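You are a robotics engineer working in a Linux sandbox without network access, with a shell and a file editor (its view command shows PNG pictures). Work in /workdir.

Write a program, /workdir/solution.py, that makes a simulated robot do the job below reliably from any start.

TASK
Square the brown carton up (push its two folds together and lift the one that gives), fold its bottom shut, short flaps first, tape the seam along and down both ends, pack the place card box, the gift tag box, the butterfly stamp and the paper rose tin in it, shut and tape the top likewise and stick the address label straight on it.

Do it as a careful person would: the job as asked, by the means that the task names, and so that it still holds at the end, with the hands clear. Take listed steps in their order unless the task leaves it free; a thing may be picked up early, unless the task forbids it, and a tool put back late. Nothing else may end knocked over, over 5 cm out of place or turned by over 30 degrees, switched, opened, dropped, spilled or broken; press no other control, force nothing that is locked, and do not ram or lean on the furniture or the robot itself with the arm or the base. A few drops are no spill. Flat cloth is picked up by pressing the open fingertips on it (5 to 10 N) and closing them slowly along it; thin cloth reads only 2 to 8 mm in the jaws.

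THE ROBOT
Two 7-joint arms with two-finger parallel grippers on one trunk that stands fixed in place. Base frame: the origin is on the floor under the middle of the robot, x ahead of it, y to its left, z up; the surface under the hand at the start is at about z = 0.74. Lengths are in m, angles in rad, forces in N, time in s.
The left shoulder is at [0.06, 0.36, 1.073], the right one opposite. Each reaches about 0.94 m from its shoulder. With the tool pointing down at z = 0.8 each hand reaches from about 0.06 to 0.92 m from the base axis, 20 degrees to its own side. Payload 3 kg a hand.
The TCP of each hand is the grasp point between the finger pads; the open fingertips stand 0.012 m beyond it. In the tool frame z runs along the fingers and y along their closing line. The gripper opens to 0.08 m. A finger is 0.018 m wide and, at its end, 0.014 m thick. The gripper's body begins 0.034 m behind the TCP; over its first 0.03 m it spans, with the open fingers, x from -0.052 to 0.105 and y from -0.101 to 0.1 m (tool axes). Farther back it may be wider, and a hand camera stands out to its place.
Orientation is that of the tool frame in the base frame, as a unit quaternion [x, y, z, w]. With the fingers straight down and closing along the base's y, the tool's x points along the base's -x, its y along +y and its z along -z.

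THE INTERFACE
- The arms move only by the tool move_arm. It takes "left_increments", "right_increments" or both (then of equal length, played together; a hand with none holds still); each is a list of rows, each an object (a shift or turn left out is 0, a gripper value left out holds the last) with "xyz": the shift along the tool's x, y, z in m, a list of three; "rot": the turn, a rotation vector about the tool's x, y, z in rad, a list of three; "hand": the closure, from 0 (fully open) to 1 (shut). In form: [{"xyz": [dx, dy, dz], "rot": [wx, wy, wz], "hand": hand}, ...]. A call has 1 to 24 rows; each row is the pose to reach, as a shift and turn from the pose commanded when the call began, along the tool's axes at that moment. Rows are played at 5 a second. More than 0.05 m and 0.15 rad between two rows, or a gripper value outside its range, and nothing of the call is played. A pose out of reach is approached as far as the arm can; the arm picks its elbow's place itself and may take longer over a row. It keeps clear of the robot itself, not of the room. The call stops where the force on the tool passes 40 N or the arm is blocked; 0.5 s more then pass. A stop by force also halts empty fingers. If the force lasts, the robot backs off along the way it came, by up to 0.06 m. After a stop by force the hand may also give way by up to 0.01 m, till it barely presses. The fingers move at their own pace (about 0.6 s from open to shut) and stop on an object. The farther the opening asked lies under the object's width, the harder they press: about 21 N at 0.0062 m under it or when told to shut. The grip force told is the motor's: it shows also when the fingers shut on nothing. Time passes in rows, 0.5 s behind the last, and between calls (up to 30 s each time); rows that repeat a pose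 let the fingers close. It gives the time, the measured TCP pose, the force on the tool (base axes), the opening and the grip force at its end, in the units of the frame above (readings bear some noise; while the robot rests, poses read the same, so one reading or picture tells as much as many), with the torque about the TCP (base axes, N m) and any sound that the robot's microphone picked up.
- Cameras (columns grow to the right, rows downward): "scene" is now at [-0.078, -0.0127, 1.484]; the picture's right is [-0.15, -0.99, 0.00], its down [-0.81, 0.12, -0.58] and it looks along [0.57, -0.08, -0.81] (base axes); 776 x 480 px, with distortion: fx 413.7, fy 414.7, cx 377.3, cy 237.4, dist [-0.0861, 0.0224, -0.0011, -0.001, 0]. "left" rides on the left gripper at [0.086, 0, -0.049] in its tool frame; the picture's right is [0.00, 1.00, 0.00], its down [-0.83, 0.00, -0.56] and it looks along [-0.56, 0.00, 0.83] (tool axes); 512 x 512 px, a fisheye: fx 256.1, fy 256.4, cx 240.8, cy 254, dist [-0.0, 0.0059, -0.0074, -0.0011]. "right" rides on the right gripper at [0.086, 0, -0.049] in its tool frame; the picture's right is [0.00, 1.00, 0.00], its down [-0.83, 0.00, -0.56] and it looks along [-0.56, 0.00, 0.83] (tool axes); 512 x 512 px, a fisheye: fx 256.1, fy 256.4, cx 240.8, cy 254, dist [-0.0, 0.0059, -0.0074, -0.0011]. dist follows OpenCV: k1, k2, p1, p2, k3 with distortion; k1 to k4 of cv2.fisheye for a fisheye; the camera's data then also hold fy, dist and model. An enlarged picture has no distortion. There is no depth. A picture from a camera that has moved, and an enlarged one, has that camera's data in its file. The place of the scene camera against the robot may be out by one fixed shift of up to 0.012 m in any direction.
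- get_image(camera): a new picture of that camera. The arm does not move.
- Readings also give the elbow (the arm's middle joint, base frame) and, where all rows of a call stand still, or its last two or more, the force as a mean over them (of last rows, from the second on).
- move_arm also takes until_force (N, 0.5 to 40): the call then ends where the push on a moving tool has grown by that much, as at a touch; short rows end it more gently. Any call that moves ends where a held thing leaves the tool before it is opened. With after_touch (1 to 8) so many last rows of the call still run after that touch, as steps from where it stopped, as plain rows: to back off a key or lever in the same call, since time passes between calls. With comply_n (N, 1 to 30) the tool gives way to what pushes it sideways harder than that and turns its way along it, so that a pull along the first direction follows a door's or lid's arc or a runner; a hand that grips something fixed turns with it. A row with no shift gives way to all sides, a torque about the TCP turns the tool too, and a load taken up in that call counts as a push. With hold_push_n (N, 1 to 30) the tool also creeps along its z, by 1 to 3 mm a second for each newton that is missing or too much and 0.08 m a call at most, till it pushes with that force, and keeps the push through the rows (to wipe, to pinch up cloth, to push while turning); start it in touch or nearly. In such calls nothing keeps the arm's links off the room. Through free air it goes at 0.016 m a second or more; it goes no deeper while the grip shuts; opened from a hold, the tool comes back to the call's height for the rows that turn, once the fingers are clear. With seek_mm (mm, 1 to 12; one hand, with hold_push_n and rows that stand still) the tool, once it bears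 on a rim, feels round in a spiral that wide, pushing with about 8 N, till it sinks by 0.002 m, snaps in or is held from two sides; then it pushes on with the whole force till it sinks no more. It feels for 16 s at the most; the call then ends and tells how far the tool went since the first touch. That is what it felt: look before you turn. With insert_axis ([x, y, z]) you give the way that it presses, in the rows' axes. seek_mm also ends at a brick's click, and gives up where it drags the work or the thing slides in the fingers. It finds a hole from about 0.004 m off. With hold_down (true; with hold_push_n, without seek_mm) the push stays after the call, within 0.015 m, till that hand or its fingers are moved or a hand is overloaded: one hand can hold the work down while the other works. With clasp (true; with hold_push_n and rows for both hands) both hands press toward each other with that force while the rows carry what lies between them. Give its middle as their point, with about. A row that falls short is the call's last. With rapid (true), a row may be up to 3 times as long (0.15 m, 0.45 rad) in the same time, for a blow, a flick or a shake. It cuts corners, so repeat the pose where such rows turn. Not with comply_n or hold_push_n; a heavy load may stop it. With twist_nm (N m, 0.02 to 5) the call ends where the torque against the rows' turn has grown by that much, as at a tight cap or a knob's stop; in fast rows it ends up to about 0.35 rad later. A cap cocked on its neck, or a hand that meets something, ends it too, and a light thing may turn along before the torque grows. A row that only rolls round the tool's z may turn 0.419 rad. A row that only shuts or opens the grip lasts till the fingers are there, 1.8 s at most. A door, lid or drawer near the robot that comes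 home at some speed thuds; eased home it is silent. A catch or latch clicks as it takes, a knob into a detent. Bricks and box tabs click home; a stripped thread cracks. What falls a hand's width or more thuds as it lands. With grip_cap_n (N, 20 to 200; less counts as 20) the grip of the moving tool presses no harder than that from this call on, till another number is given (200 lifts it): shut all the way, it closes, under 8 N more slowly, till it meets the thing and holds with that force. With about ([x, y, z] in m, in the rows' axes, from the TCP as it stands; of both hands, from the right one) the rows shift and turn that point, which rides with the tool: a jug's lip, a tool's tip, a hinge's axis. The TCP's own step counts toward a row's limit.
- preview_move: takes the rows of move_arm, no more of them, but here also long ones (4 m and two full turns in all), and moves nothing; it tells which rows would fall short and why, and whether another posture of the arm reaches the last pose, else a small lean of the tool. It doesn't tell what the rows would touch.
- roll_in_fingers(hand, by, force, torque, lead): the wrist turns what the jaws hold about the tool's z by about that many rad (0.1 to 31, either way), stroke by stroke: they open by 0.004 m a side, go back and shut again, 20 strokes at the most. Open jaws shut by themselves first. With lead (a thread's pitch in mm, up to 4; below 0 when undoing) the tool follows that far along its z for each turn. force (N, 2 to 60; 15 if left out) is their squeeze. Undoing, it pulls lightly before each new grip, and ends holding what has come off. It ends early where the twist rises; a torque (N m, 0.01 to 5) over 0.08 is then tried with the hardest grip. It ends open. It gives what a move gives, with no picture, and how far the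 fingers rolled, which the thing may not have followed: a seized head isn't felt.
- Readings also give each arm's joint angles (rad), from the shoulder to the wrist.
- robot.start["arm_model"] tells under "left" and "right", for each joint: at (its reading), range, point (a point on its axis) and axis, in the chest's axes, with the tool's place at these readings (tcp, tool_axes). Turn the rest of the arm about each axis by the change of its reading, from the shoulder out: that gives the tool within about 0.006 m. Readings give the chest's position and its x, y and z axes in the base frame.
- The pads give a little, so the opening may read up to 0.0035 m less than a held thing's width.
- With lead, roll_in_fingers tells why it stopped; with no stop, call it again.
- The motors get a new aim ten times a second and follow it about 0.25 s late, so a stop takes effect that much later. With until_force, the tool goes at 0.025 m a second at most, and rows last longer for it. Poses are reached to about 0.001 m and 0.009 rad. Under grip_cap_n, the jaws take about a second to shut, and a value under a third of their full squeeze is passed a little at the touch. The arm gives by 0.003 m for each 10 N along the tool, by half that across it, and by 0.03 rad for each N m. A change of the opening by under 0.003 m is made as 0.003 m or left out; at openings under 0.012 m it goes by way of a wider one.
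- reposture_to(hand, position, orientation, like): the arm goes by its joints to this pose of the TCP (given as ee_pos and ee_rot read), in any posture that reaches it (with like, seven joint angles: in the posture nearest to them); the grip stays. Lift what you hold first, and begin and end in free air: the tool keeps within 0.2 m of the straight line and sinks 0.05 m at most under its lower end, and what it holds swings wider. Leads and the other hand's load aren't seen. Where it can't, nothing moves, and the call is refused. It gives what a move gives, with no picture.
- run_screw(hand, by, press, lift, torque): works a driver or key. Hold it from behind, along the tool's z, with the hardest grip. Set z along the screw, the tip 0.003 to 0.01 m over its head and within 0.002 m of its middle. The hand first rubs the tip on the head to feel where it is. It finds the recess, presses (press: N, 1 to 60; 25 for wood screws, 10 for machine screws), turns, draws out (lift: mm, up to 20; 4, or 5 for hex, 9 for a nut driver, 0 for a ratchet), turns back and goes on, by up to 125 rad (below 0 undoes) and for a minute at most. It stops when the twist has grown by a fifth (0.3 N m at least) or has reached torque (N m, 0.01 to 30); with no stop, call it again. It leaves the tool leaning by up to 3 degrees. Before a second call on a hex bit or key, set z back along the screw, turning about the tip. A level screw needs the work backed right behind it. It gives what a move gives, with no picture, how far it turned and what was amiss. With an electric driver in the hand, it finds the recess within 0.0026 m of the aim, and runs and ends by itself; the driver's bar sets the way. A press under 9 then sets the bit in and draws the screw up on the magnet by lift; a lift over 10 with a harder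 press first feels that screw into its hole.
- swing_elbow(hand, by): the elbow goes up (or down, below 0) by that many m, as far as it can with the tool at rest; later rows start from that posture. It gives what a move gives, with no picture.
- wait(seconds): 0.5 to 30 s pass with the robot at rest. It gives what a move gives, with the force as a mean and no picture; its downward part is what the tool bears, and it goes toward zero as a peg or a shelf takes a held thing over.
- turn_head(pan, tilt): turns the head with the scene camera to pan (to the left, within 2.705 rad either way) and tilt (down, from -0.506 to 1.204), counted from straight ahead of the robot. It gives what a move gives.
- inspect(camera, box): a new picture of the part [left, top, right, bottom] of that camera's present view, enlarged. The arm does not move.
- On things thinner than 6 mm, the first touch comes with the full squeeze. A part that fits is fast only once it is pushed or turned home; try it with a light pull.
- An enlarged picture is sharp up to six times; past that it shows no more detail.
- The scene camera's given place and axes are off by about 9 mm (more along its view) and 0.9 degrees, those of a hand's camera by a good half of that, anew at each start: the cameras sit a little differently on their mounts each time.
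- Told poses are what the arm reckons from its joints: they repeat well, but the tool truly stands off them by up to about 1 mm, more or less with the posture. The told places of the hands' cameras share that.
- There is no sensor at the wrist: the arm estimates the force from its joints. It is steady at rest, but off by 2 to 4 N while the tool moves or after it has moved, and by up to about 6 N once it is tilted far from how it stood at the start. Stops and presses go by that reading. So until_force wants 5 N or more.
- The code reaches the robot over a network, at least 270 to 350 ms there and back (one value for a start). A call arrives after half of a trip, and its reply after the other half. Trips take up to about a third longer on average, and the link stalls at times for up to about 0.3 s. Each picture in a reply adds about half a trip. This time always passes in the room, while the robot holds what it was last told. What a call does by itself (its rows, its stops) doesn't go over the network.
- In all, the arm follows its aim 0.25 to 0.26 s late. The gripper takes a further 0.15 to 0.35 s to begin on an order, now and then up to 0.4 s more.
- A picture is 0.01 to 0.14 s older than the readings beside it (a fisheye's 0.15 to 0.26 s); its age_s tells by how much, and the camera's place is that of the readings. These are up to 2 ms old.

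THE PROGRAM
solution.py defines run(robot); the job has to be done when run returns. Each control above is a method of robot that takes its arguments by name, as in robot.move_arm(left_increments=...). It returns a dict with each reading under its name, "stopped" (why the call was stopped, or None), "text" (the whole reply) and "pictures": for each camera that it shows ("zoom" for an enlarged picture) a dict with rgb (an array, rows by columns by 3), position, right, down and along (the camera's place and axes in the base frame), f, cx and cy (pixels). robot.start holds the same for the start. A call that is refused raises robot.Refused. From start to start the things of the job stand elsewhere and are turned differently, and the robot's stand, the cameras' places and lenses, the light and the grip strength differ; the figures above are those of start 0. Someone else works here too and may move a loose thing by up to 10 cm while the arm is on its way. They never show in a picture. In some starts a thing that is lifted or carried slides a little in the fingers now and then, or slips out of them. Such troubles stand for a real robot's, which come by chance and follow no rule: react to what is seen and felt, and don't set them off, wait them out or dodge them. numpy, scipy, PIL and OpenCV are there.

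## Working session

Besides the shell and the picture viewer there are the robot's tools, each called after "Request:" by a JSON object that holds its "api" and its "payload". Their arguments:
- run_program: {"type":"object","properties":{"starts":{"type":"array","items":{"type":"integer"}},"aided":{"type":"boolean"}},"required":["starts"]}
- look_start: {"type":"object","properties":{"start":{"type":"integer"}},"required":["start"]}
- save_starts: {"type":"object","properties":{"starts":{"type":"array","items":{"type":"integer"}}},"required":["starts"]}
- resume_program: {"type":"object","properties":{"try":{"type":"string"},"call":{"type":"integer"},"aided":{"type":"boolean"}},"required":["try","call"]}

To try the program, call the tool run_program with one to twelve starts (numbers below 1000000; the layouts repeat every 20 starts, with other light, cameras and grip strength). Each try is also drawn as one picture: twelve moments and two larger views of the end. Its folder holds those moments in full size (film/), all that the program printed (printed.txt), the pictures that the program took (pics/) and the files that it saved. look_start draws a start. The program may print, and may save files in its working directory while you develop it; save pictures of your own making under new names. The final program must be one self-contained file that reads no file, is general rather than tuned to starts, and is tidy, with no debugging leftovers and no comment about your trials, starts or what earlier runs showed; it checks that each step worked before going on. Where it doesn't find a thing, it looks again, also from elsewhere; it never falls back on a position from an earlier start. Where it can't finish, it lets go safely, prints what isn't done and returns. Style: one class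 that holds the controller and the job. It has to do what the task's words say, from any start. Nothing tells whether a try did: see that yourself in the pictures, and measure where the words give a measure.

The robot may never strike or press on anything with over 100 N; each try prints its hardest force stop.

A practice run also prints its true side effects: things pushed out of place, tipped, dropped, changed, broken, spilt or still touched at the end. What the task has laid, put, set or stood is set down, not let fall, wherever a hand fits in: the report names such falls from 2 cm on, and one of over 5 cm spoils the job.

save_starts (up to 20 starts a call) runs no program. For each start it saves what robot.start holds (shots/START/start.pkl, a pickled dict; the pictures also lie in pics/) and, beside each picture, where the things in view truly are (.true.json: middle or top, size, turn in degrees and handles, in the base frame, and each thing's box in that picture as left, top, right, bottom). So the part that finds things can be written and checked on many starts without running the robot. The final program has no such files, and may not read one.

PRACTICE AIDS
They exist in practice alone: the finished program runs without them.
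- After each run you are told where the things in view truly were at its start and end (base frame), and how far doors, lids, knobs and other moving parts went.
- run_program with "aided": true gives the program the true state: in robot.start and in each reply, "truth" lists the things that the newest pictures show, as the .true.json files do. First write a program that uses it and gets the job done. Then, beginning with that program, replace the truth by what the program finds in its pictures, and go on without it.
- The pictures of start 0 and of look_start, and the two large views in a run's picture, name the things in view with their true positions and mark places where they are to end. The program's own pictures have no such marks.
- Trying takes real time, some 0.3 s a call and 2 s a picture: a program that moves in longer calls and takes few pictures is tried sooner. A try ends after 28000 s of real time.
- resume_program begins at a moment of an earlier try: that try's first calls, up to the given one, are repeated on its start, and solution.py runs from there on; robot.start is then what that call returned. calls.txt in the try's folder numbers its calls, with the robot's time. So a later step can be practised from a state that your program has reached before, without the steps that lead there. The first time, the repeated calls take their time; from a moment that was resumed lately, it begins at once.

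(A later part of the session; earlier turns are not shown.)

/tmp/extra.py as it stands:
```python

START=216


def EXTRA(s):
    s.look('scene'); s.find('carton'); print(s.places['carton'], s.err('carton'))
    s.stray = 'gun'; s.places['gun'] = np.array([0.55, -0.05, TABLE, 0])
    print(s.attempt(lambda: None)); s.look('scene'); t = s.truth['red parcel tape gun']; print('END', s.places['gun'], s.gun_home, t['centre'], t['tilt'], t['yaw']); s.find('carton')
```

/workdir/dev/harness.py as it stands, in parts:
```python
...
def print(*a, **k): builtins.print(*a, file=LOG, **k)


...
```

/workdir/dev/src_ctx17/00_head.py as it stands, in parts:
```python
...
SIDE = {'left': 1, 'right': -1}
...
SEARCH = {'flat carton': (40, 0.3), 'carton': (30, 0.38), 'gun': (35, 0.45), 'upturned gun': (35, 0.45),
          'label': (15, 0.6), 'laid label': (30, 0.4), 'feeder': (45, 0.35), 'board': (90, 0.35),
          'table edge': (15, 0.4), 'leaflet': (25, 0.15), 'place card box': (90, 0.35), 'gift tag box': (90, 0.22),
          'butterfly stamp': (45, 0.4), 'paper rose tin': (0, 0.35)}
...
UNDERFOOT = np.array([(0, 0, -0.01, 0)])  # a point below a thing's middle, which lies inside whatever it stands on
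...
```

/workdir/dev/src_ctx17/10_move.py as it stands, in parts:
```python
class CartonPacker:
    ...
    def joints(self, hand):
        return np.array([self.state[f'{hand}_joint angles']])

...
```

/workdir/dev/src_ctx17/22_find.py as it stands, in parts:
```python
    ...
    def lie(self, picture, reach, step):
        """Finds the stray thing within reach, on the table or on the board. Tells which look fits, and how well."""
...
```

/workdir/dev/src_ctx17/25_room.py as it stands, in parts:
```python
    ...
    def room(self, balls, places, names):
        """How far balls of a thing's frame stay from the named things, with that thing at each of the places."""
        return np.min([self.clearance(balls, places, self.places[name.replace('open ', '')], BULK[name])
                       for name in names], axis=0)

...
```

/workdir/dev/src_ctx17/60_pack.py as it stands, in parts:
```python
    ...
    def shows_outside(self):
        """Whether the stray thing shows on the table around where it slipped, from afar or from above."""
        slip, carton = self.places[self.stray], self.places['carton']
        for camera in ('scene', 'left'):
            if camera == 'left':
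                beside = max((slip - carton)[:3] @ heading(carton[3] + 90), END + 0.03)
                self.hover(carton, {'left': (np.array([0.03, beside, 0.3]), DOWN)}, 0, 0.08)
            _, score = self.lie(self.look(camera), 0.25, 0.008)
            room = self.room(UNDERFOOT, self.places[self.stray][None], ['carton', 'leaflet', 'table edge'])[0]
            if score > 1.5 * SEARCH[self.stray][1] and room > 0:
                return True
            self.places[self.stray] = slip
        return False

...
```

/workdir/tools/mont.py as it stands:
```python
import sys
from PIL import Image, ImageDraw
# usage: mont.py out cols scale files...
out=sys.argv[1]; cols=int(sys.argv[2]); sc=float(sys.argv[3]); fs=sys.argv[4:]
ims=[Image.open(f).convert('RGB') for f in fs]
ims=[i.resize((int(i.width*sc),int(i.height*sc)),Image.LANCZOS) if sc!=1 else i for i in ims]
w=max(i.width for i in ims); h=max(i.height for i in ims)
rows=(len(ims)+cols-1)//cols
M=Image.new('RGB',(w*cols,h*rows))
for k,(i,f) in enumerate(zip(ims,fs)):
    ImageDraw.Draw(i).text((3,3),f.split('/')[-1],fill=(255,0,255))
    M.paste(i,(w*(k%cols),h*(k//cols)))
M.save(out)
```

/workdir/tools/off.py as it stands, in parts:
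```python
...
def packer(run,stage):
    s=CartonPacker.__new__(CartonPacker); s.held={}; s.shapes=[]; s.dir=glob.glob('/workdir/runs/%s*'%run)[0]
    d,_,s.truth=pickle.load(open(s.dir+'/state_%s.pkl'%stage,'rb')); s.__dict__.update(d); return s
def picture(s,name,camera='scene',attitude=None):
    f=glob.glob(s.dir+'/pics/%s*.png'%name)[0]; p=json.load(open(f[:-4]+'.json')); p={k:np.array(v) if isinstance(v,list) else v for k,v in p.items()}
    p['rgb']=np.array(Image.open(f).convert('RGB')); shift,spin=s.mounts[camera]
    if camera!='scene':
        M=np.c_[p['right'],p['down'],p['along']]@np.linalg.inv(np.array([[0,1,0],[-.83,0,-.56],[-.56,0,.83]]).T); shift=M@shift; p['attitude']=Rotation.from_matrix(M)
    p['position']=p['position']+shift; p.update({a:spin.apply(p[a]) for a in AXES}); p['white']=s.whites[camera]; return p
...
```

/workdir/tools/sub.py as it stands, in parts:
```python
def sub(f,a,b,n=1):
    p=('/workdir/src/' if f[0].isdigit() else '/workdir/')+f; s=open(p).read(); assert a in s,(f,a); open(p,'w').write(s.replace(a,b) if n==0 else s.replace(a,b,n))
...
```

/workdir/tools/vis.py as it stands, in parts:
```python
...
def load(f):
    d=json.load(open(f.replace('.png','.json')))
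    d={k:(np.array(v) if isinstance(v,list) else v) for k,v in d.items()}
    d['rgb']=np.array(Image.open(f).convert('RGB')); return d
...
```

```bash
cd /workdir && sed -n 1,14p runs/109_start234/log.txt | cut -c1-260; echo; grep -n -B3 -A3 "fell short" runs/109_start236/log.txt | cut -c1-300; grep -A12 "DROP paper" runs/109_start220/log.txt | cut -c1-200; ls runs/109_start220/pics | grep png | tail -14
```

```text
== 1 find the things: call 19 t 32   wall -0.87
  #21 STRAIN slide_flat right 9.00 -> 2.84 (best 1.27) [ 0.  -0.   0.4  2.2  0.   1.   1.6]
  #40 STOP stopped in row 13 (left hand): the force on the tool passed its limit at 40 N (the readings are from after the stop); th ['square_up', 'open_folds', 'play', 'move']
TROUBLE at call 40 t 115 ['square_up:1086', 'open_folds:1075', 'play:988', 'move:359']
TROUBLE left [0.474 0.223 0.753] [-1.1  3.6 -0.8] [0.1  0.44 0.22 2.56 0.33 0.12 1.52]
TROUBLE right [ 0.466 -0.16   0.807] [-1.1 -2.5  0.7] [-1.1   1.36  1.34  2.44 -1.57  1.14 -3.38]
Trouble: stopped in row 13 (left hand): the force on the tool passed its limit at 40 N (the readings are from after the stop); the commanded pose is now the measured one.
  #49 STRAIN slide_flat right 3.93 -> 1.48 (best 0.20) [ 0.4 -0.1  0.   2.3  0.   1.   2.1]
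== 2 square the carton up: call 80 t 230 [ 0.47   0.013  0.74  -3.325] rw74 carton -0.5 -12.0 -0.3
== 3 stand it bottom up: call 97 t 268 [  0.435   0.06    0.74  -15.   ] rw88 carton 3.5 -2.5 0.0
== 4 fold the bottom shut: call 119 t 324 [  0.435   0.06    0.74  -15.   ] bbf45 fbf44 lbf92 rbf88 rw87 carton -0.5 0.0 0.0
  #121 taped False carton 0.4 -1.9 -0.1
  #147 INHAND gun [ 22. -17.  25. -56.   0. -27.] tilt 1 gap 0.0218 take_gun
  #177 taped True carton 0.4 -1.7 -0.5

9-TROUBLE at call 144 t 335 ['<lambda>:1482', 'tape_half:1475', 'put_gun_down:1354', 'grip:377', 'move:359']
10-TROUBLE left [0.591 0.219 0.933] [ 1.8 -0.7 11.9] [-1.18  1.23  1.5   2.12 -0.92  1.1  -1.07]
11-TROUBLE right [ 0.47  -0.203  0.779] [-2.   0.1  1.7] [-2.22 -0.43  2.64  2.43 -2.55  0.23 -0.01]
12:Trouble: the right hand fell short of its pose.
13-  #153 taped True carton 1.3 0.1 -0.1
14-  #187 taped False carton 1.8 0.0 -0.2
15-  #203 INHAND gun [ 26. -18.  29. -52.  -0. -24.] tilt 0 gap 0.0218 take_gun
DROP paper rose tin row 0 of 9 y 0.208 [0.543 0.169 1.049]
  LIES paper [102. 122.  16. -63.   0.]
TROUBLE at call 456 t 982 ['find_stray:694']
TROUBLE left [0.491 0.182 1.04 ] [ 0.1 -1.4  0.8] [-1.34  0.8   1.9   2.33 -0.79  1.25  0.73]
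TROUBLE right [ 0.6   -0.399  1.081] [ 0.2  0.  -2. ] [-1.59  0.55  1.7   2.04 -0.57  1.24  0.34]
Trouble: the paper rose tin is not to be seen.
TROUBLE at call 464 t 994 ['find_stray:694']
TROUBLE left [0.491 0.182 1.041] [ 1.  -1.2  0.4] [-1.32  0.83  1.89  2.32 -0.82  1.27  0.74]
TROUBLE right [ 0.6   -0.399  1.081] [-0.1  0.9 -0.8] [-1.59  0.54  1.7   2.04 -0.57  1.23  0.34]
Trouble: the paper rose tin is not to be seen.
TROUBLE at call 472 t 1006 ['find_stray:694']
TROUBLE left [0.491 0.182 1.04 ] [-0.3 -0.6  1.5] [-1.32  0.85  1.89  2.33 -0.84  1.28  0.76]
TROUBLE right [ 0.6   -0.399  1.081] [ 1.5  1.3 -1.1] [-1.58  0.55  1.7   2.04 -0.58  1.24  0.35]
487_left.png
498_left.png
501_scene.png
502_scene.png
504_left.png
505_scene.png
510_scene.png
512_left.png
513_scene.png
518_scene.png
520_left.png
521_scene.png
527_left.png
530_scene.png
```

```bash
cd /workdir && cat src/50_tape.py src/70_label.py
```

```text
    # ------------------------------------------------------------------ the tape

    def sight(self, name, step, height, gap, onward=()):
        """Hovers over a step onto a thing. Tells whether the hand's camera shows the thing where it was."""
        (hand,), place = step, self.places[name]
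        self.hover(place, step, height, gap, onward)
        if self.see(name, self.look(hand)):
            return apart(self.places[name], place) < 0.012
        self.rest()
        self.find(name)
        return False

    def grasp(self, name, step, width, onward=(), spare=0.022, tolerance=0.008):
        """Takes a step onto a thing and grips it. Gives up if the thing is elsewhere than it was."""
        (hand,), opening, before = step, width + spare, backed(step, 0.04)
        if not self.sight(name, step, 0.09, opening, onward):
            return False
        place = self.places[name]
        self.play(place, before)
        if (self.play(place, step, pace=0.005, until_force=14)
                and self.see(name, self.look(hand), shown=0.7) and apart(self.places[name], place) < tolerance):
            self.places[name] = place
            self.grip(hand, 0)
            if abs(self.gap(hand) - width) < 0.006:
                return True
            self.grip(hand, opening)
        self.play(place, before, pace=0.01)
        return False

    def grippable(self, name, grasp, opening, carton):
        """Whether the hand has room for a grasp on a thing. If not, it drags the thing by its top to where it has."""
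        (hand,), place, (foot, top) = grasp, self.places[name], DRAGGED[name]
        things = {*self.around_carton(), carton} - {name, self.stray, 'board'}
        places = self.grid(place, np.arange(-18, 19) * 0.007, np.arange(-18, 19) * 0.007, 0)
        room, way = self.room_to_grip(grasp, opening, places, things), apart(places, place)
        if room[way.argmin()] > -0.001:
            return True
        level = self.on_board(places) if place[2] > TABLE else self.room_to_slide(foot, place, places, ['board'])
        room = np.min([room, level, self.room_to_slide(foot, place, places, things),
                       self.room(np.array([(*top[:2], -0.01, 0.02)]), places, ['table edge'])], axis=0)
        goal = self.roomiest(places, room, 0.1 * way + self.cramp([grasp], places, 0.3) / 4)
        steps = {(yaw, tilt): self.on_top(hand, top, yaw - place[3], tilt)
                 for yaw in range(-180, 180, 20) for tilt in (-55, -40, -20, 0, 20, 35)}
        merits = {key: min(*self.room(self.swept([step]), np.array([place, goal]), things), 0.012)
                  - np.hypot(key[0] / 4, key[1]) / 8000 for key, step in steps.items()}
        step = steps[max(merits, key=merits.get)]
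        if self.sight(name, step, 0.09, 0, [placed(goal, step)]):
            self.play(self.places[name], shifted(step, 0.006 * Z), pace=0.005, until_force=10)
            self.press(hand, -Z, 10, 0.025)
            self.shift([hand], (goal - self.places[name])[:3], pace=0.005)
            self.places[name] = np.append(goal[:3], self.places[name][3])
            self.shift([hand], 0.03 * Z, pace=0.01)
        return False

    def gun_stand(self, steps, *others, home=None, work=np.zeros((0, 4))):
        """The nearest place for the gun, or the one nearest to home, with room for steps on it and for other work."""
        gun, things = self.places['gun'], {*self.around_carton(), *others} - {'gun'}
        places = self.grid(gun, np.arange(-26, 27) * 0.005, np.arange(-16, 17) * 0.005, np.arange(-2, 3) * 6)
        way = apart(places, gun)
        room = np.min([self.room_to_slide(GUN_FOOT, gun, places, things), self.room(self.swept(steps), places, things),
                       self.room(self.swept([self.on_handle()]), places, things) + (way == 0),
                       self.room(self.beads(disc(0, 0, 0.02, 0)), places, ['table edge']),
                       self.room_left('gun', places, work)], axis=0)
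        strain = 0.05 * way + self.cramp(steps, places, GUN_SPAN) / 4
        merit = np.minimum(room, 0.012) - (strain if home is None else apart(places, home) / 5)
        return gun if merit[way.argmin()] > merit.max() - 0.004 else places[merit.argmax()]

    def grasp_gun(self, step, onward):
        gripped = self.grasp('gun', step, HANDLE, onward)
        if gripped and apart(self.places['gun'], self.gun_left) > 0.025:
            self.gun_home = self.places['gun']  # someone else has put it there
        return gripped

    def slide_gun(self, choose):
        """Slides the gun over the table to the place that choose gives, unless it is there."""
        for _ in range(6):
            goal, step = choose(), self.on_handle()
            if apart(goal, self.places['gun']) == 0:
                return
            if self.grasp_gun(step, [placed(goal, step)]):
                self.play(goal, step, pace=0.006)
                self.grip('right', 2 * HANDLE)
                self.places['gun'] = self.gun_left = goal
                self.shift(['right'], 0.03 * Z)
                return
        raise RuntimeError('the gun could not be moved')

    def over_gun(self, place, other):
        """The lowest step over the gun's place from which it can swing to another step and meet nothing."""
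        (point, attitude), things = self.at_gun(*GUN_HELD)['right'], self.around_carton() - {'gun'}
        corners = np.vstack([block(*part[:4], z, count=3)[:, :3] for part in BULK['gun'] for z in (0, part[4])])
        balls = np.vstack([self.beads(attitude.inv().apply(corners - point)), HAND])
        for height in (0.12, 0.16, 0.2, 0.24):
            step = placed(place, {'right': (point + height * Z, attitude)})
            way = [{'right': blend(step['right'], other['right'], share)} for share in np.linspace(0, 1, 11)]
            if self.room(self.swept(way, balls), np.zeros((1, 4)), things)[0] > 0.025:
                break
        return step

    def take_gun(self, goal):
        """Picks the gun up and carries it to a step."""
        step = self.at_gun(*GUN_HELD)
        for _ in range(6):
            self.slide_gun(lambda: self.gun_stand([step], 'site', 'carton'))
            if self.grasp_gun(step, [self.over_gun(self.places['gun'], goal), goal]):
                self.held['right'], self.gun_left = 'gun', self.places['gun']
                self.shift(['right'], 0.04 * Z, pace=0.008)
                return self.move(self.over_gun(self.places['gun'], goal), goal)
        raise RuntimeError('the gun could not be gripped')

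    def put_gun_down(self):
        place, step = self.gun_left, self.at_gun(*GUN_HELD)
        if self.lowering:
            self.carry('right', *self.lowering[:2])
            self.move(*self.lowering[2:], pace=0.012)
        else:
            self.carry('right', self.over_gun(place, self.aim), placed(place, shifted(step, 0.05 * Z)))
            self.play(place, shifted(step, -0.002 * Z), pace=0.0025, until_force=14)
        del self.held['right']
        self.places['gun'], self.lowering = place, None
        self.grip('right', 2 * HANDLE)
        self.move(backed({'right': self.aim['right']}, 0.06), pace=0.02)

    def right_gun(self, name):
        """Leaves the fallen gun if it lies well near its stand; else slides it there, or lifts it if it has to."""
        place, stand, things = self.places[name], self.gun_left, {*self.around_carton(), 'carton'} - {'gun'}
        free = abs(place[3] - stand[3]) < 70 and self.room_to_slide(GUN_FOOT, place, stand[None], things)[0] > 0
        if name == 'gun' and apart(place, stand) < 0.06:
            self.gun_left = place
        elif name == 'gun' and free:
            self.gun_left = place
            self.slide_gun(lambda: stand)
            self.rest()
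        else:
            self.retrieve_gun(name)

    def retrieve_gun(self, name):
        """Lifts the fallen gun by its butt, so that it hangs nose down, and lays it right side up near its stand."""
        def plan(facing):
            step = shifted(self.at_butt(facing), -DROOP * Z * (name != 'gun'))
            laid = facing if name == 'gun' else -facing
            arc = [self.at_butt(laid, angle) for angle in range(80, -1, -8)]
            self.places['gun'] = self.gun_left
            goal = self.gun_stand(arc[::2], 'carton')
            merit = sum(min(self.room(self.swept([end]), there, things)[0], 0.01) - self.cramp([end], there, 0.3)[0]
                        for end, there in ((step, place[None]), (arc[-1], goal[None])))
            return merit, facing, step, goal, course(goal, [self.hanging(laid, 0), shifted(arc[0], 0.03 * Z), *arc])

        things = {*self.around_carton(), 'carton'} - {'gun'}
        for _ in range(5):
            place = self.places[name]
            _, facing, step, goal, lowering = max(plan(1), plan(-1))
            self.places[name] = place
            lifted, plumb = course(place, [self.hanging(facing, HANG), self.hanging(facing, 0)])
            way = [lifted, plumb, *self.swivel(plumb, lowering[0])]
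            if (self.grippable(name, step, 2 * HANDLE, 'carton')
                    and self.grasp(name, step, HANDLE, way + lowering, tolerance=0.035)):
                self.held['right'], self.gun_left, self.lowering = 'gun', goal, lowering
                self.move(lifted, pace=0.012)
                self.move(*way[1:], pace=0.02)
                self.put_gun_down()
                self.rest()
                self.gun_left = self.find('gun')
                return
        raise RuntimeError('the fallen gun could not be gripped')

    @staticmethod
    def swivel(start, end):
        """Steps between two of the right hand, which points down, that turn it the way round that its wrist allows."""
        (point, attitude), (goal, _) = start['right'], end['right']
        first, last = (np.degrees(np.arctan2(*step['right'][1].apply(X)[1::-1])) for step in (start, end))
        angle = wrap(last - 280) - wrap(first - 280)
        return [{'right': (point + share * (goal - point), turn(Z, share * angle) * attitude)}
                for share in (0.33, 0.67)]

    def tidy_gun(self):
        """Brings the gun back to where it belongs."""
        for _ in range(2):
            if apart(self.find('gun'), self.gun_home) > 0.025:
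                self.slide_gun(lambda: self.gun_stand([self.on_handle()], 'carton', home=self.gun_home))
                self.rest()

    def hold_shut(self, mid):
        """Presses the long flaps down with the left hand, on the half of the seam that is not taped next."""
        top = mid + LID
        place = self.approach('carton', self.on_seam(top), 0.11, 0.08)
        self.play(place, self.on_seam(top + 0.06), pace=0.012)
        self.play(place, self.on_seam(top + 0.008), pace=0.005, gap=0.06)
        self.held['left'], self.shapes = 'flaps', standing(mid, 90)
        self.see('carton', self.look('scene', place), 0.03, shown=0.5)
        self.shapes = standing(mid, 42) + standing(mid, 90)

    def release_flaps(self):
        del self.held['left']
        self.shift(['left'], 0.06 * Z, pace=0.01)

    def stroke(self, top):
        """Rolls tape from the middle of the seam to its right end and on down the end wall."""
        def steps(*rows):
            return [placed(place, self.with_roller(along, top + height, lean)) for along, height, lean in rows]

        def roll(*rows, pace):
            self.move(*steps(*rows), pace=pace)

        place = self.places['carton']
        self.take_gun(*steps((0.17, 0.08, 45)))
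        whole = steps((-0.012, 0.04, 30), (-0.012, 0, 30), (0.111, 0, 50), (0.125, 0, 80), (0.118, -0.06, 80),
                      (0.21, 0.04, 55))
        self.prepare('right', self.aim['right'], whole, most=0.8)
        roll((-0.012, 0.04, 30), pace=0.045)
        roll((-0.012, 0.017, 30), pace=0.006)
        level = 0.017 - self.press('right', -Z, 7.5, 0.025)
        roll((0.04, level, 35), (0.08, level, 43), (0.111, level, 50), pace=0.01)
        roll((0.119, level + 0.001, 65), (0.125, level, 80), (0.129, level - 0.004, 80), (0.129, level - 0.011, 80),
             pace=0.004)
        wall = 0.129 - self.press('right', heading(place[3] + 90), 6, 0.022)
        roll((wall, level - 0.06, 80), (wall, level - 0.06, 80), (wall + 0.01, level - 0.06, 80), pace=0.005)
        roll((0.17, -0.03, 72), (0.21, 0.04, 55), pace=0.02)

    def taped(self, top):
        """Whether the tape, which is redder than the card, covers the right half of the seam and runs down the end."""
        self.hover(self.places['carton'], {'right': (np.array([0, -0.15, top]), frame(-Z, -Y))}, 0.1, 0.08)
        picture = self.look('right')
        if not self.see('carton', picture):
            return False
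        rgb = cv2.GaussianBlur(picture['rgb'].astype(np.float32), (0, 0), 1) / picture['white']
        redness = np.log((rgb[..., 0] + 0.02) / (rgb[..., 1] + 0.02))
        line = np.array([(0, -y, top) for y in np.arange(0, 0.106, 0.005)]
                        + [(0, -END, top - depth) for depth in np.arange(0.012, 0.046, 0.004)])
        tints = {x: self.sample(picture, redness, spot(self.places['carton'], line + x * X))
                 for x in (-0.042, -0.011, 0.011, 0.042)}
        lead = np.minimum(tints[-0.011] - tints[-0.042], tints[0.011] - tints[0.042])
        return median_filter(lead, 3).min() > 0.06

    def tape_half(self, mid):
        for _ in range(3):
            if self.taped(mid + LID):
                return self.leave(self.places['carton'], standing(mid, 90), 0)
            self.rest()
            self.hold_shut(mid)
            self.stroke(mid + LID)
            self.put_gun_down()
            self.release_flaps()
            self.rest(['left'])
        raise RuntimeError('the tape does not hold')

    def taping(self, mid):
        """The arm can roll tape toward the right only, so the carton is turned for the second half of the seam."""
        return (lambda: self.tape_half(mid), lambda: self.turn_on(mid, 1, 100, -80),
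                lambda: self.turn_on(mid, -1, 0, 0), lambda: self.tape_half(mid))

    # ------------------------------------------------------------------ the label

    def make_way(self, hand):
        """Takes the right hand away from the feeder if the left one is to work there."""
        if hand == 'left':
            self.move({'right': (np.array([0.7, -0.5, 1.17]), DOWN)})

    def peel_label(self):
        """Slips a finger under the label's overhanging end, pinches it and draws it off the feeder."""
        for _ in range(4):
            place = self.places['label']
            near = np.linalg.norm(wrist('left', placed(place, self.at_label('left', -0.054, 0))['left'])) < 0.675
            hand = 'left' if near else 'right'
            steps = [self.at_label(hand, *row) for row in (
                (-0.054, -0.004), (-0.036, -0.004), (-0.036, 0.014), (-0.048, 0.032), (-0.048, 0.1))]
            self.make_way(hand)
            if self.sight('label', steps[0], 0.05, 0.032, course(place, steps)):
                place = self.places['label']
                self.play(place, *steps[:2], pace=0.01)
                self.play(place, steps[2], pace=0.003, gap=0.012)
                self.grip(hand, 0)
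                self.play(place, *steps[3:], pace=0.005)
                self.held[hand] = 'label'
                self.rise([hand])
                if not self.see('label', self.look('scene', place), 0.03):
                    return hand
                del self.held[hand]
        raise RuntimeError('the label could not be peeled off')

    def laying(self, hand):
        """The steps that set the label's free end down and then lower the rest."""
        return [self.at_label(hand, 0.059 - 0.0855 * np.cos(angle), 0.013 + 0.0855 * np.sin(angle))
                for angle in np.radians((55, 40, 25, 12, 4))]

    def release_label(self, hand, place):
        """Opens the upper finger and draws the lower one out from under the label."""
        del self.held[hand]
        self.shift([hand], self.aim[hand][1].apply(-0.005 * Y), gap=0.01, pace=0.002, dwell=2)
        self.shift([hand], -0.03 * heading(place[3]), pace=0.002)
        self.shift([hand], 0.05 * Z - 0.02 * heading(place[3]), pace=0.02)

    def lay_label(self):
        """Lays the label on the carton. It clings to the finger, so the other hand holds it down meanwhile."""
        hand = next(iter(self.held), None) or self.peel_label()
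        other, place = OTHER[hand], LABEL_PLACE * (1, 1, 1, -SIDE[hand])
        for _ in range(3):
            steps = course(place, self.laying(hand))
            goal = within(self.approach('carton', steps[0], 0.02, None, course(self.places['carton'], steps)), place)
            self.play(goal, *self.laying(hand), pace=0.005)
            self.hover(goal, self.on_label(other, 0.08, 0, 38), 0.04, 0.02)
            self.play(goal, self.on_label(other, 0.037, 0.018, 38), self.on_label(other, 0.037, 0.009, 38), pace=0.008)
            self.press(other, -Z, 10, 0.015)
            self.release_label(hand, goal)
            self.play(goal, self.on_label(other, 0.045, 0.03, 38), pace=0.005)
            self.rest()
            self.places['laid label'] = goal
            if self.see('laid label', self.look('scene', goal), 0.03):
                return
            self.grip(hand, 0)
            self.held[hand] = 'label'
        raise RuntimeError('the label does not stay on the carton')

    def smooth_label(self):
        """Presses the label on, spot by spot, and looks whether it is straight."""
        place = self.places['laid label']
        place[3], hand = place[3] % 180, 'left' if place[1] > 0 else 'right'
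        self.hover(place, self.on_label(hand, 0, 0), 0.03, 0.02)
        self.play(place, self.on_label(hand, 0.014, 0.003), pace=0.01)
        level = 0.003 - self.press(hand, -Z, 9, 0.015)
        for along in (0.014, 0.043, -0.014, -0.043):
            self.play(place, *(self.on_label(hand, along, height) for height in (0.004, level, level, level, 0.004)),
                      pace=0.003)
        self.rest()
        if apart(self.find('laid label'), within(self.find('carton'), LABEL_PLACE)) > 0.02:
            raise RuntimeError('the label is not straight in its place')
```

```bash
cd /workdir && python3 tools/mont.py /tmp/m.png 2 1 runs/109_start220/pics/502_scene.png runs/109_start220/pics/504_left.png && cat > /tmp/t.py <<'E'
exec(open('/workdir/tools/off.py').read())
s=packer('109_start220','dpa'); s.stray='paper rose tin'; slip=s.places[s.stray].copy()
for n,c in (('502_scene','scene'),('504_left','left')):
    s.places[s.stray]=slip
    p=picture(s,n,c); nm,sc=s.lie(p,0.25,0.008); print(nm,sc,s.places[s.stray],s.truth[s.stray]['centre'],[ (k,s.room(UNDERFOOT,s.places[s.stray][None],[k])[0]) for k in ['carton','leaflet','table edge']])
d=pickle.load(open('/workdir/runs/109_start234/joints.pkl','rb'))[0]
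for e in d:
    if 30<e['n']<42: print(e['n'],e['control'],e['stack'][-3:],[np.round(e['after'][h][0],2) for h in SIDE],[np.round(e['after'][h][4],1) for h in SIDE])
print(pickle.load(open('/workdir/runs/109_start234/joints.pkl','rb'))[1]['right']['range'])
E
python3 /tmp/t.py
```

```text
tipped paper rose tin 0.0269281941362126 [ 0.385 -0.018  0.74  76.528] [0.55, 0.121, 0.756] [('carton', np.float64(-0.05663832463160774)), ('leaflet', np.float64(0.03)), ('table edge', np.float64(0.03))]
paper rose tin 0.4397061506433721 [0.549 0.118 0.74  0.   ] [0.55, 0.121, 0.756] [('carton', np.float64(0.024476407529395772)), ('leaflet', np.float64(0.03)), ('table edge', np.float64(0.03))]
31 move_arm ['slide_flat', 'rest', 'move'] [array([-1.58,  0.56,  1.7 ,  2.04, -0.59,  1.24,  0.35]), array([-1.58,  0.57,  1.7 ,  2.04, -0.6 ,  1.25,  0.36])] [array([ 1.1, -0.8,  0.7]), array([-1.7,  1.3,  0.2])]
33 reposture_to ['prepare', 'prepare', '<genexpr>'] [array([ 0.07, -0.34,  0.18,  2.49,  0.23,  0.97,  1.65]), array([-1.58,  0.57,  1.7 ,  2.04, -0.6 ,  1.25,  0.36])] [array([-0.6, -0.9, -0.6]), array([-0.4,  0.6, -0.5])]
34 reposture_to ['prepare', 'prepare', '<genexpr>'] [array([ 0.07, -0.34,  0.18,  2.49,  0.23,  0.97,  1.65]), array([-1.25,  1.29,  1.95,  2.39, -1.06,  1.48, -3.49])] [array([-0.9, -0.6, -0.9]), array([-0.3, -0.3,  0.9])]
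35 move_arm ['approach', 'hover', 'move'] [array([0.08, 0.2 , 0.22, 2.62, 0.31, 0.3 , 1.55]), array([-1.19,  1.35,  1.4 ,  2.48, -1.53,  1.16, -3.42])] [array([-0.1,  0.2,  0.3]), array([-0.7,  0. ,  2.3])]
37 move_arm ['open_folds', 'play', 'move'] [array([0.08, 0.38, 0.22, 2.58, 0.32, 0.16, 1.51]), array([-1.13,  1.38,  1.26,  2.44, -1.65,  1.1 , -3.4 ])] [array([-0.6,  0.3,  1.1]), array([-1.3,  1.3, -0.2])]
38 move_arm ['open_folds', 'play', 'move'] [array([0.07, 0.43, 0.22, 2.57, 0.33, 0.12, 1.5 ]), array([-1.12,  1.39,  1.22,  2.43, -1.68,  1.08, -3.4 ])] [array([0.1, 0.2, 1.1]), array([-1.4, -0.2,  1.7])]
39 move_arm ['open_folds', 'play', 'move'] [array([0.11, 0.44, 0.21, 2.56, 0.33, 0.12, 1.53]), array([-1.08,  1.4 ,  1.23,  2.41, -1.68,  1.1 , -3.38])] [array([ 0.6, 22.8, -0.4]), array([ -3.3, -24.4,   2.9])]
40 move_arm ['open_folds', 'play', 'move'] [array([0.1 , 0.44, 0.22, 2.56, 0.33, 0.12, 1.52]), array([-1.1 ,  1.36,  1.34,  2.44, -1.57,  1.14, -3.38])] [array([-1.1,  3.6, -0.8]), array([-1.1, -2.5,  0.7])]
[[-2.86234, 2.86234], [-1.72788, 1.72788], [-2.86234, 2.86234], [0.10472, 3.03687], [-2.86234, 2.86234], [-0.57596, 3.12414], [-3.64774, 2.07694]]
```

View /tmp/m.png

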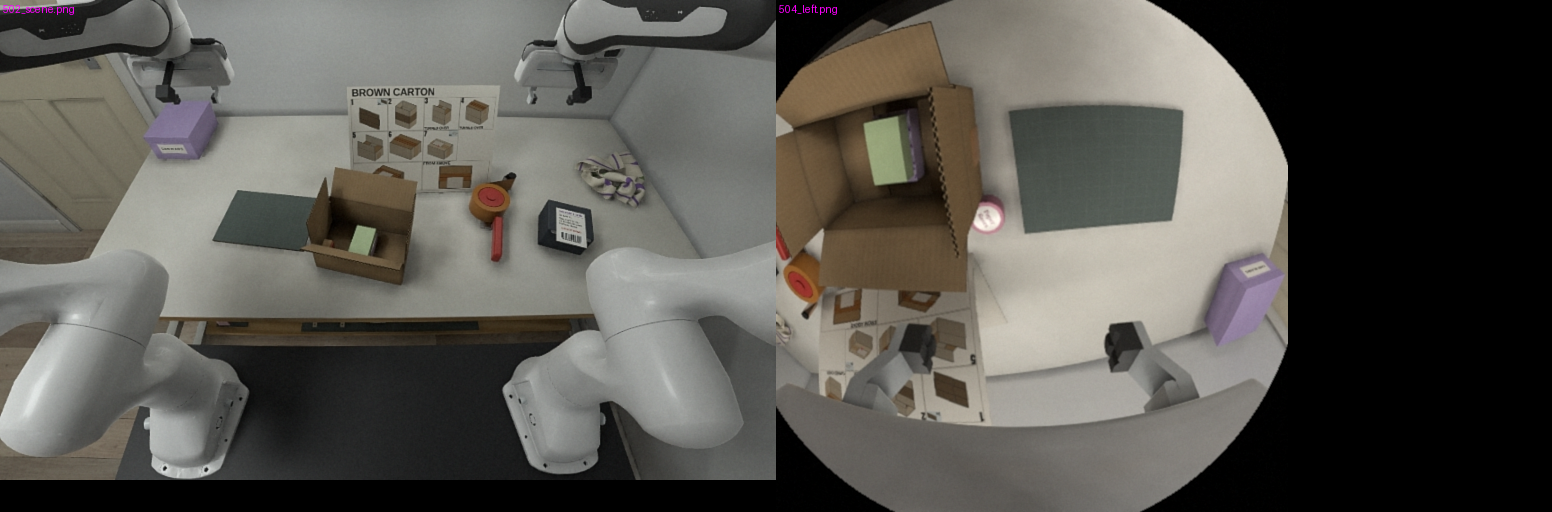

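```bash
cd /workdir && python3 - <<'E'
exec(open('/workdir/tools/sub.py').read())
sub('60_pack.py',"if score > 1.5 * SEARCH[self.stray][1] and room > 0:","if score > 0.4 and room > 0:")
E
grep -n "score > 0.4" src/60_pack.py; for f in runs/*/log.txt; do grep -H "left the tool" $f | grep -v "EXTRA" | sed "s/  */ /g; s/'//g; s/stopped in //; s/the held thing left the tool//; s/log.txt//; s/runs.//" | cut -c1-120; done | grep -v Trouble | tail -60; grep -l "slipped out" runs/09[78]*/printed.txt | xargs grep -H "Trouble" | cut -c1-120
```

```text
69:            if score > 0.4 and room > 0:
074_start3/: #451 STOP row 22 (right hand): ; the commanded pose is now the measured one [tape_half, put_gun_down, hover
074_start3/:RuntimeError: row 22 (right hand): ; the commanded pose is now the measured one
079_start21/: #306 STOP row 4 (left hand): ; the commanded pose is now the measured one [approach, hover, rise, move]
079_start24/: #447 STOP row 5 (right hand): ; the commanded pose is now the measured one [tape_half, stroke, take_gun, m
079_start26/: #398 STOP row 20 (left hand): ; the commanded pose is now the measured one [attempt, <lambda>, turn_on, mo
079_start26/: #482 STOP row 5 (right hand): ; the commanded pose is now the measured one [fetch_label, peel_label, play,
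079_start30/: #111 STOP row 13 (right hand): ; the commanded pose is now the measured one [tape_half, stroke, take_gun, 
080_start31/: #112 STOP row 6 (right hand): ; the commanded pose is now the measured one [stroke, take_gun, shift, move]
080_start33/: #478 STOP row 9 (right hand): ; the commanded pose is now the measured one [tape_half, stroke, roll, move]
080_start35/: #327 STOP row 4 (left hand): ; the commanded pose is now the measured one [approach, hover, rise, move]
081_start42/: #116 STOP row 7 (right hand): ; the commanded pose is now the measured one [tape_half, stroke, take_gun, m
081_start50/: #402 STOP row 4 (left hand): ; the commanded pose is now the measured one [<lambda>, turn_on, play, move]
081_start52/: #168 STOP row 12 (left hand): ; the commanded pose is now the measured one [attempt, <lambda>, turn_on, mo
082_start70/: #414 STOP row 5 (left hand): ; the commanded pose is now the measured one [attempt, <lambda>, turn_on, mov
082_start72/: #179 STOP row 5 (left hand): ; the commanded pose is now the measured one [attempt, <lambda>, turn_on, mov
083_start90/: #166 STOP row 5 (right hand): ; the commanded pose is now the measured one [attempt, <lambda>, turn_on, mo
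083_start94/: #171 STOP row 5 (left hand): ; the commanded pose is now the measured one [attempt, <lambda>, turn_on, mov
083_start99/: #209 STOP row 1 (right hand): ; the commanded pose is now the measured one [tape_half, stroke, take_gun, m
091_start100/: #399 STOP row 15 (right hand): ; the commanded pose is now the measured one [tape_half, stroke, take_gun,
091_start104/: #341 STOP row 6 (left hand): ; the commanded pose is now the measured one [approach, hover, rise, move]
091_start106/: #170 STOP row 5 (left hand): ; the commanded pose is now the measured one [attempt, <lambda>, turn_on, mo
092_start110/: #109 STOP row 8 (right hand): ; the commanded pose is now the measured one [tape_half, stroke, take_gun, 
092_start113/: #428 STOP row 5 (left hand): ; the commanded pose is now the measured one [attempt, <lambda>, turn_on, mo
092_start113/: #430 STOP row 5 (left hand): ; the commanded pose is now the measured one [attempt, <lambda>, turn_on, mo
092_start113/: #433 STOP row 4 (left hand): ; the commanded pose is now the measured one [attempt, <lambda>, turn_on, mo
092_start114/: #417 STOP row 1 (right hand): ; the commanded pose is now the measured one [attempt, <lambda>, turn_on, m
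092_start119/: #192 STOP row 3 (right hand): ; the commanded pose is now the measured one [<lambda>, turn_on, play, move
092_start119/: #444 STOP row 5 (left hand): ; the commanded pose is now the measured one [attempt, <lambda>, turn_on, mo
092_start119/: #449 STOP row 3 (left hand): ; the commanded pose is now the measured one [<lambda>, turn_on, play, move]
093_start121/: #414 STOP row 5 (left hand): ; the commanded pose is now the measured one [attempt, <lambda>, turn_on, mo
093_start123/: #512 STOP row 7 (right hand): ; the commanded pose is now the measured one [lay_label, peel_label, play, 
093_start124/: #109 STOP row 6 (right hand): ; the commanded pose is now the measured one [stroke, take_gun, shift, move
093_start124/: #521 STOP row 4 (right hand): ; the commanded pose is now the measured one [lay_label, peel_label, play, 
093_start126/: #292 STOP row 5 (left hand): ; the commanded pose is now the measured one [approach, hover, rise, move]
093_start126/: #338 STOP row 5 (left hand): ; the commanded pose is now the measured one [approach, hover, rise, move]
099_start219/: #450 STOP row 6 (right hand): ; the commanded pose is now the measured one [stroke, take_gun, shift, move
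104_start212/: #535 STOP row 4 (left hand): ; the commanded pose is now the measured one [lay_label, peel_label, play, m
104_start218/: #302 STOP row 5 (left hand): ; the commanded pose is now the measured one [pack, take, shift, move]
104_start219/: #340 STOP row 5 (left hand): ; the commanded pose is now the measured one [pack, take, shift, move]
109_start223/: #373 STOP row 4 (left hand): ; the commanded pose is now the measured one [approach, hover, rise, move]
109_start236/: #204 STOP row 10 (right hand): ; the commanded pose is now the measured one [tape_half, stroke, take_gun,
runs/097_start200/printed.txt:Trouble: the gun slipped out of the right hand.
runs/097_start206/printed.txt:Trouble: the place card box slipped out of the left hand.
runs/098_start211/printed.txt:Trouble: the gift tag box slipped out of the left hand.
runs/098_start212/printed.txt:Trouble: the gun slipped out of the right hand.
runs/098_start212/printed.txt:Trouble: the place card box slipped out of the left hand.
runs/098_start212/printed.txt:Trouble: stopped in row 11 (left hand): the force on the tool passed its limit at 40 N (th
runs/098_start212/printed.txt:Trouble: stopped in row 7 (left hand): the force on the tool passed its limit at 40 N (the
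runs/098_start216/printed.txt:Trouble: the place card box slipped out of the left hand.
runs/098_start216/printed.txt:Trouble: the gun slipped out of the right hand.
runs/098_start216/printed.txt:Trouble: stopped in row 2 (right hand): the force on the tool passed its limit at 40 N (th
runs/098_start216/printed.txt:Trouble: the fallen gun could not be gripped.
runs/098_start217/printed.txt:Trouble: the gun slipped out of the right hand.
runs/098_start217/printed.txt:Trouble: the gun slipped out of the right hand.
```

```bash
cd /workdir && python3 tools/build.py 0 14
```

```text
(no output)
```

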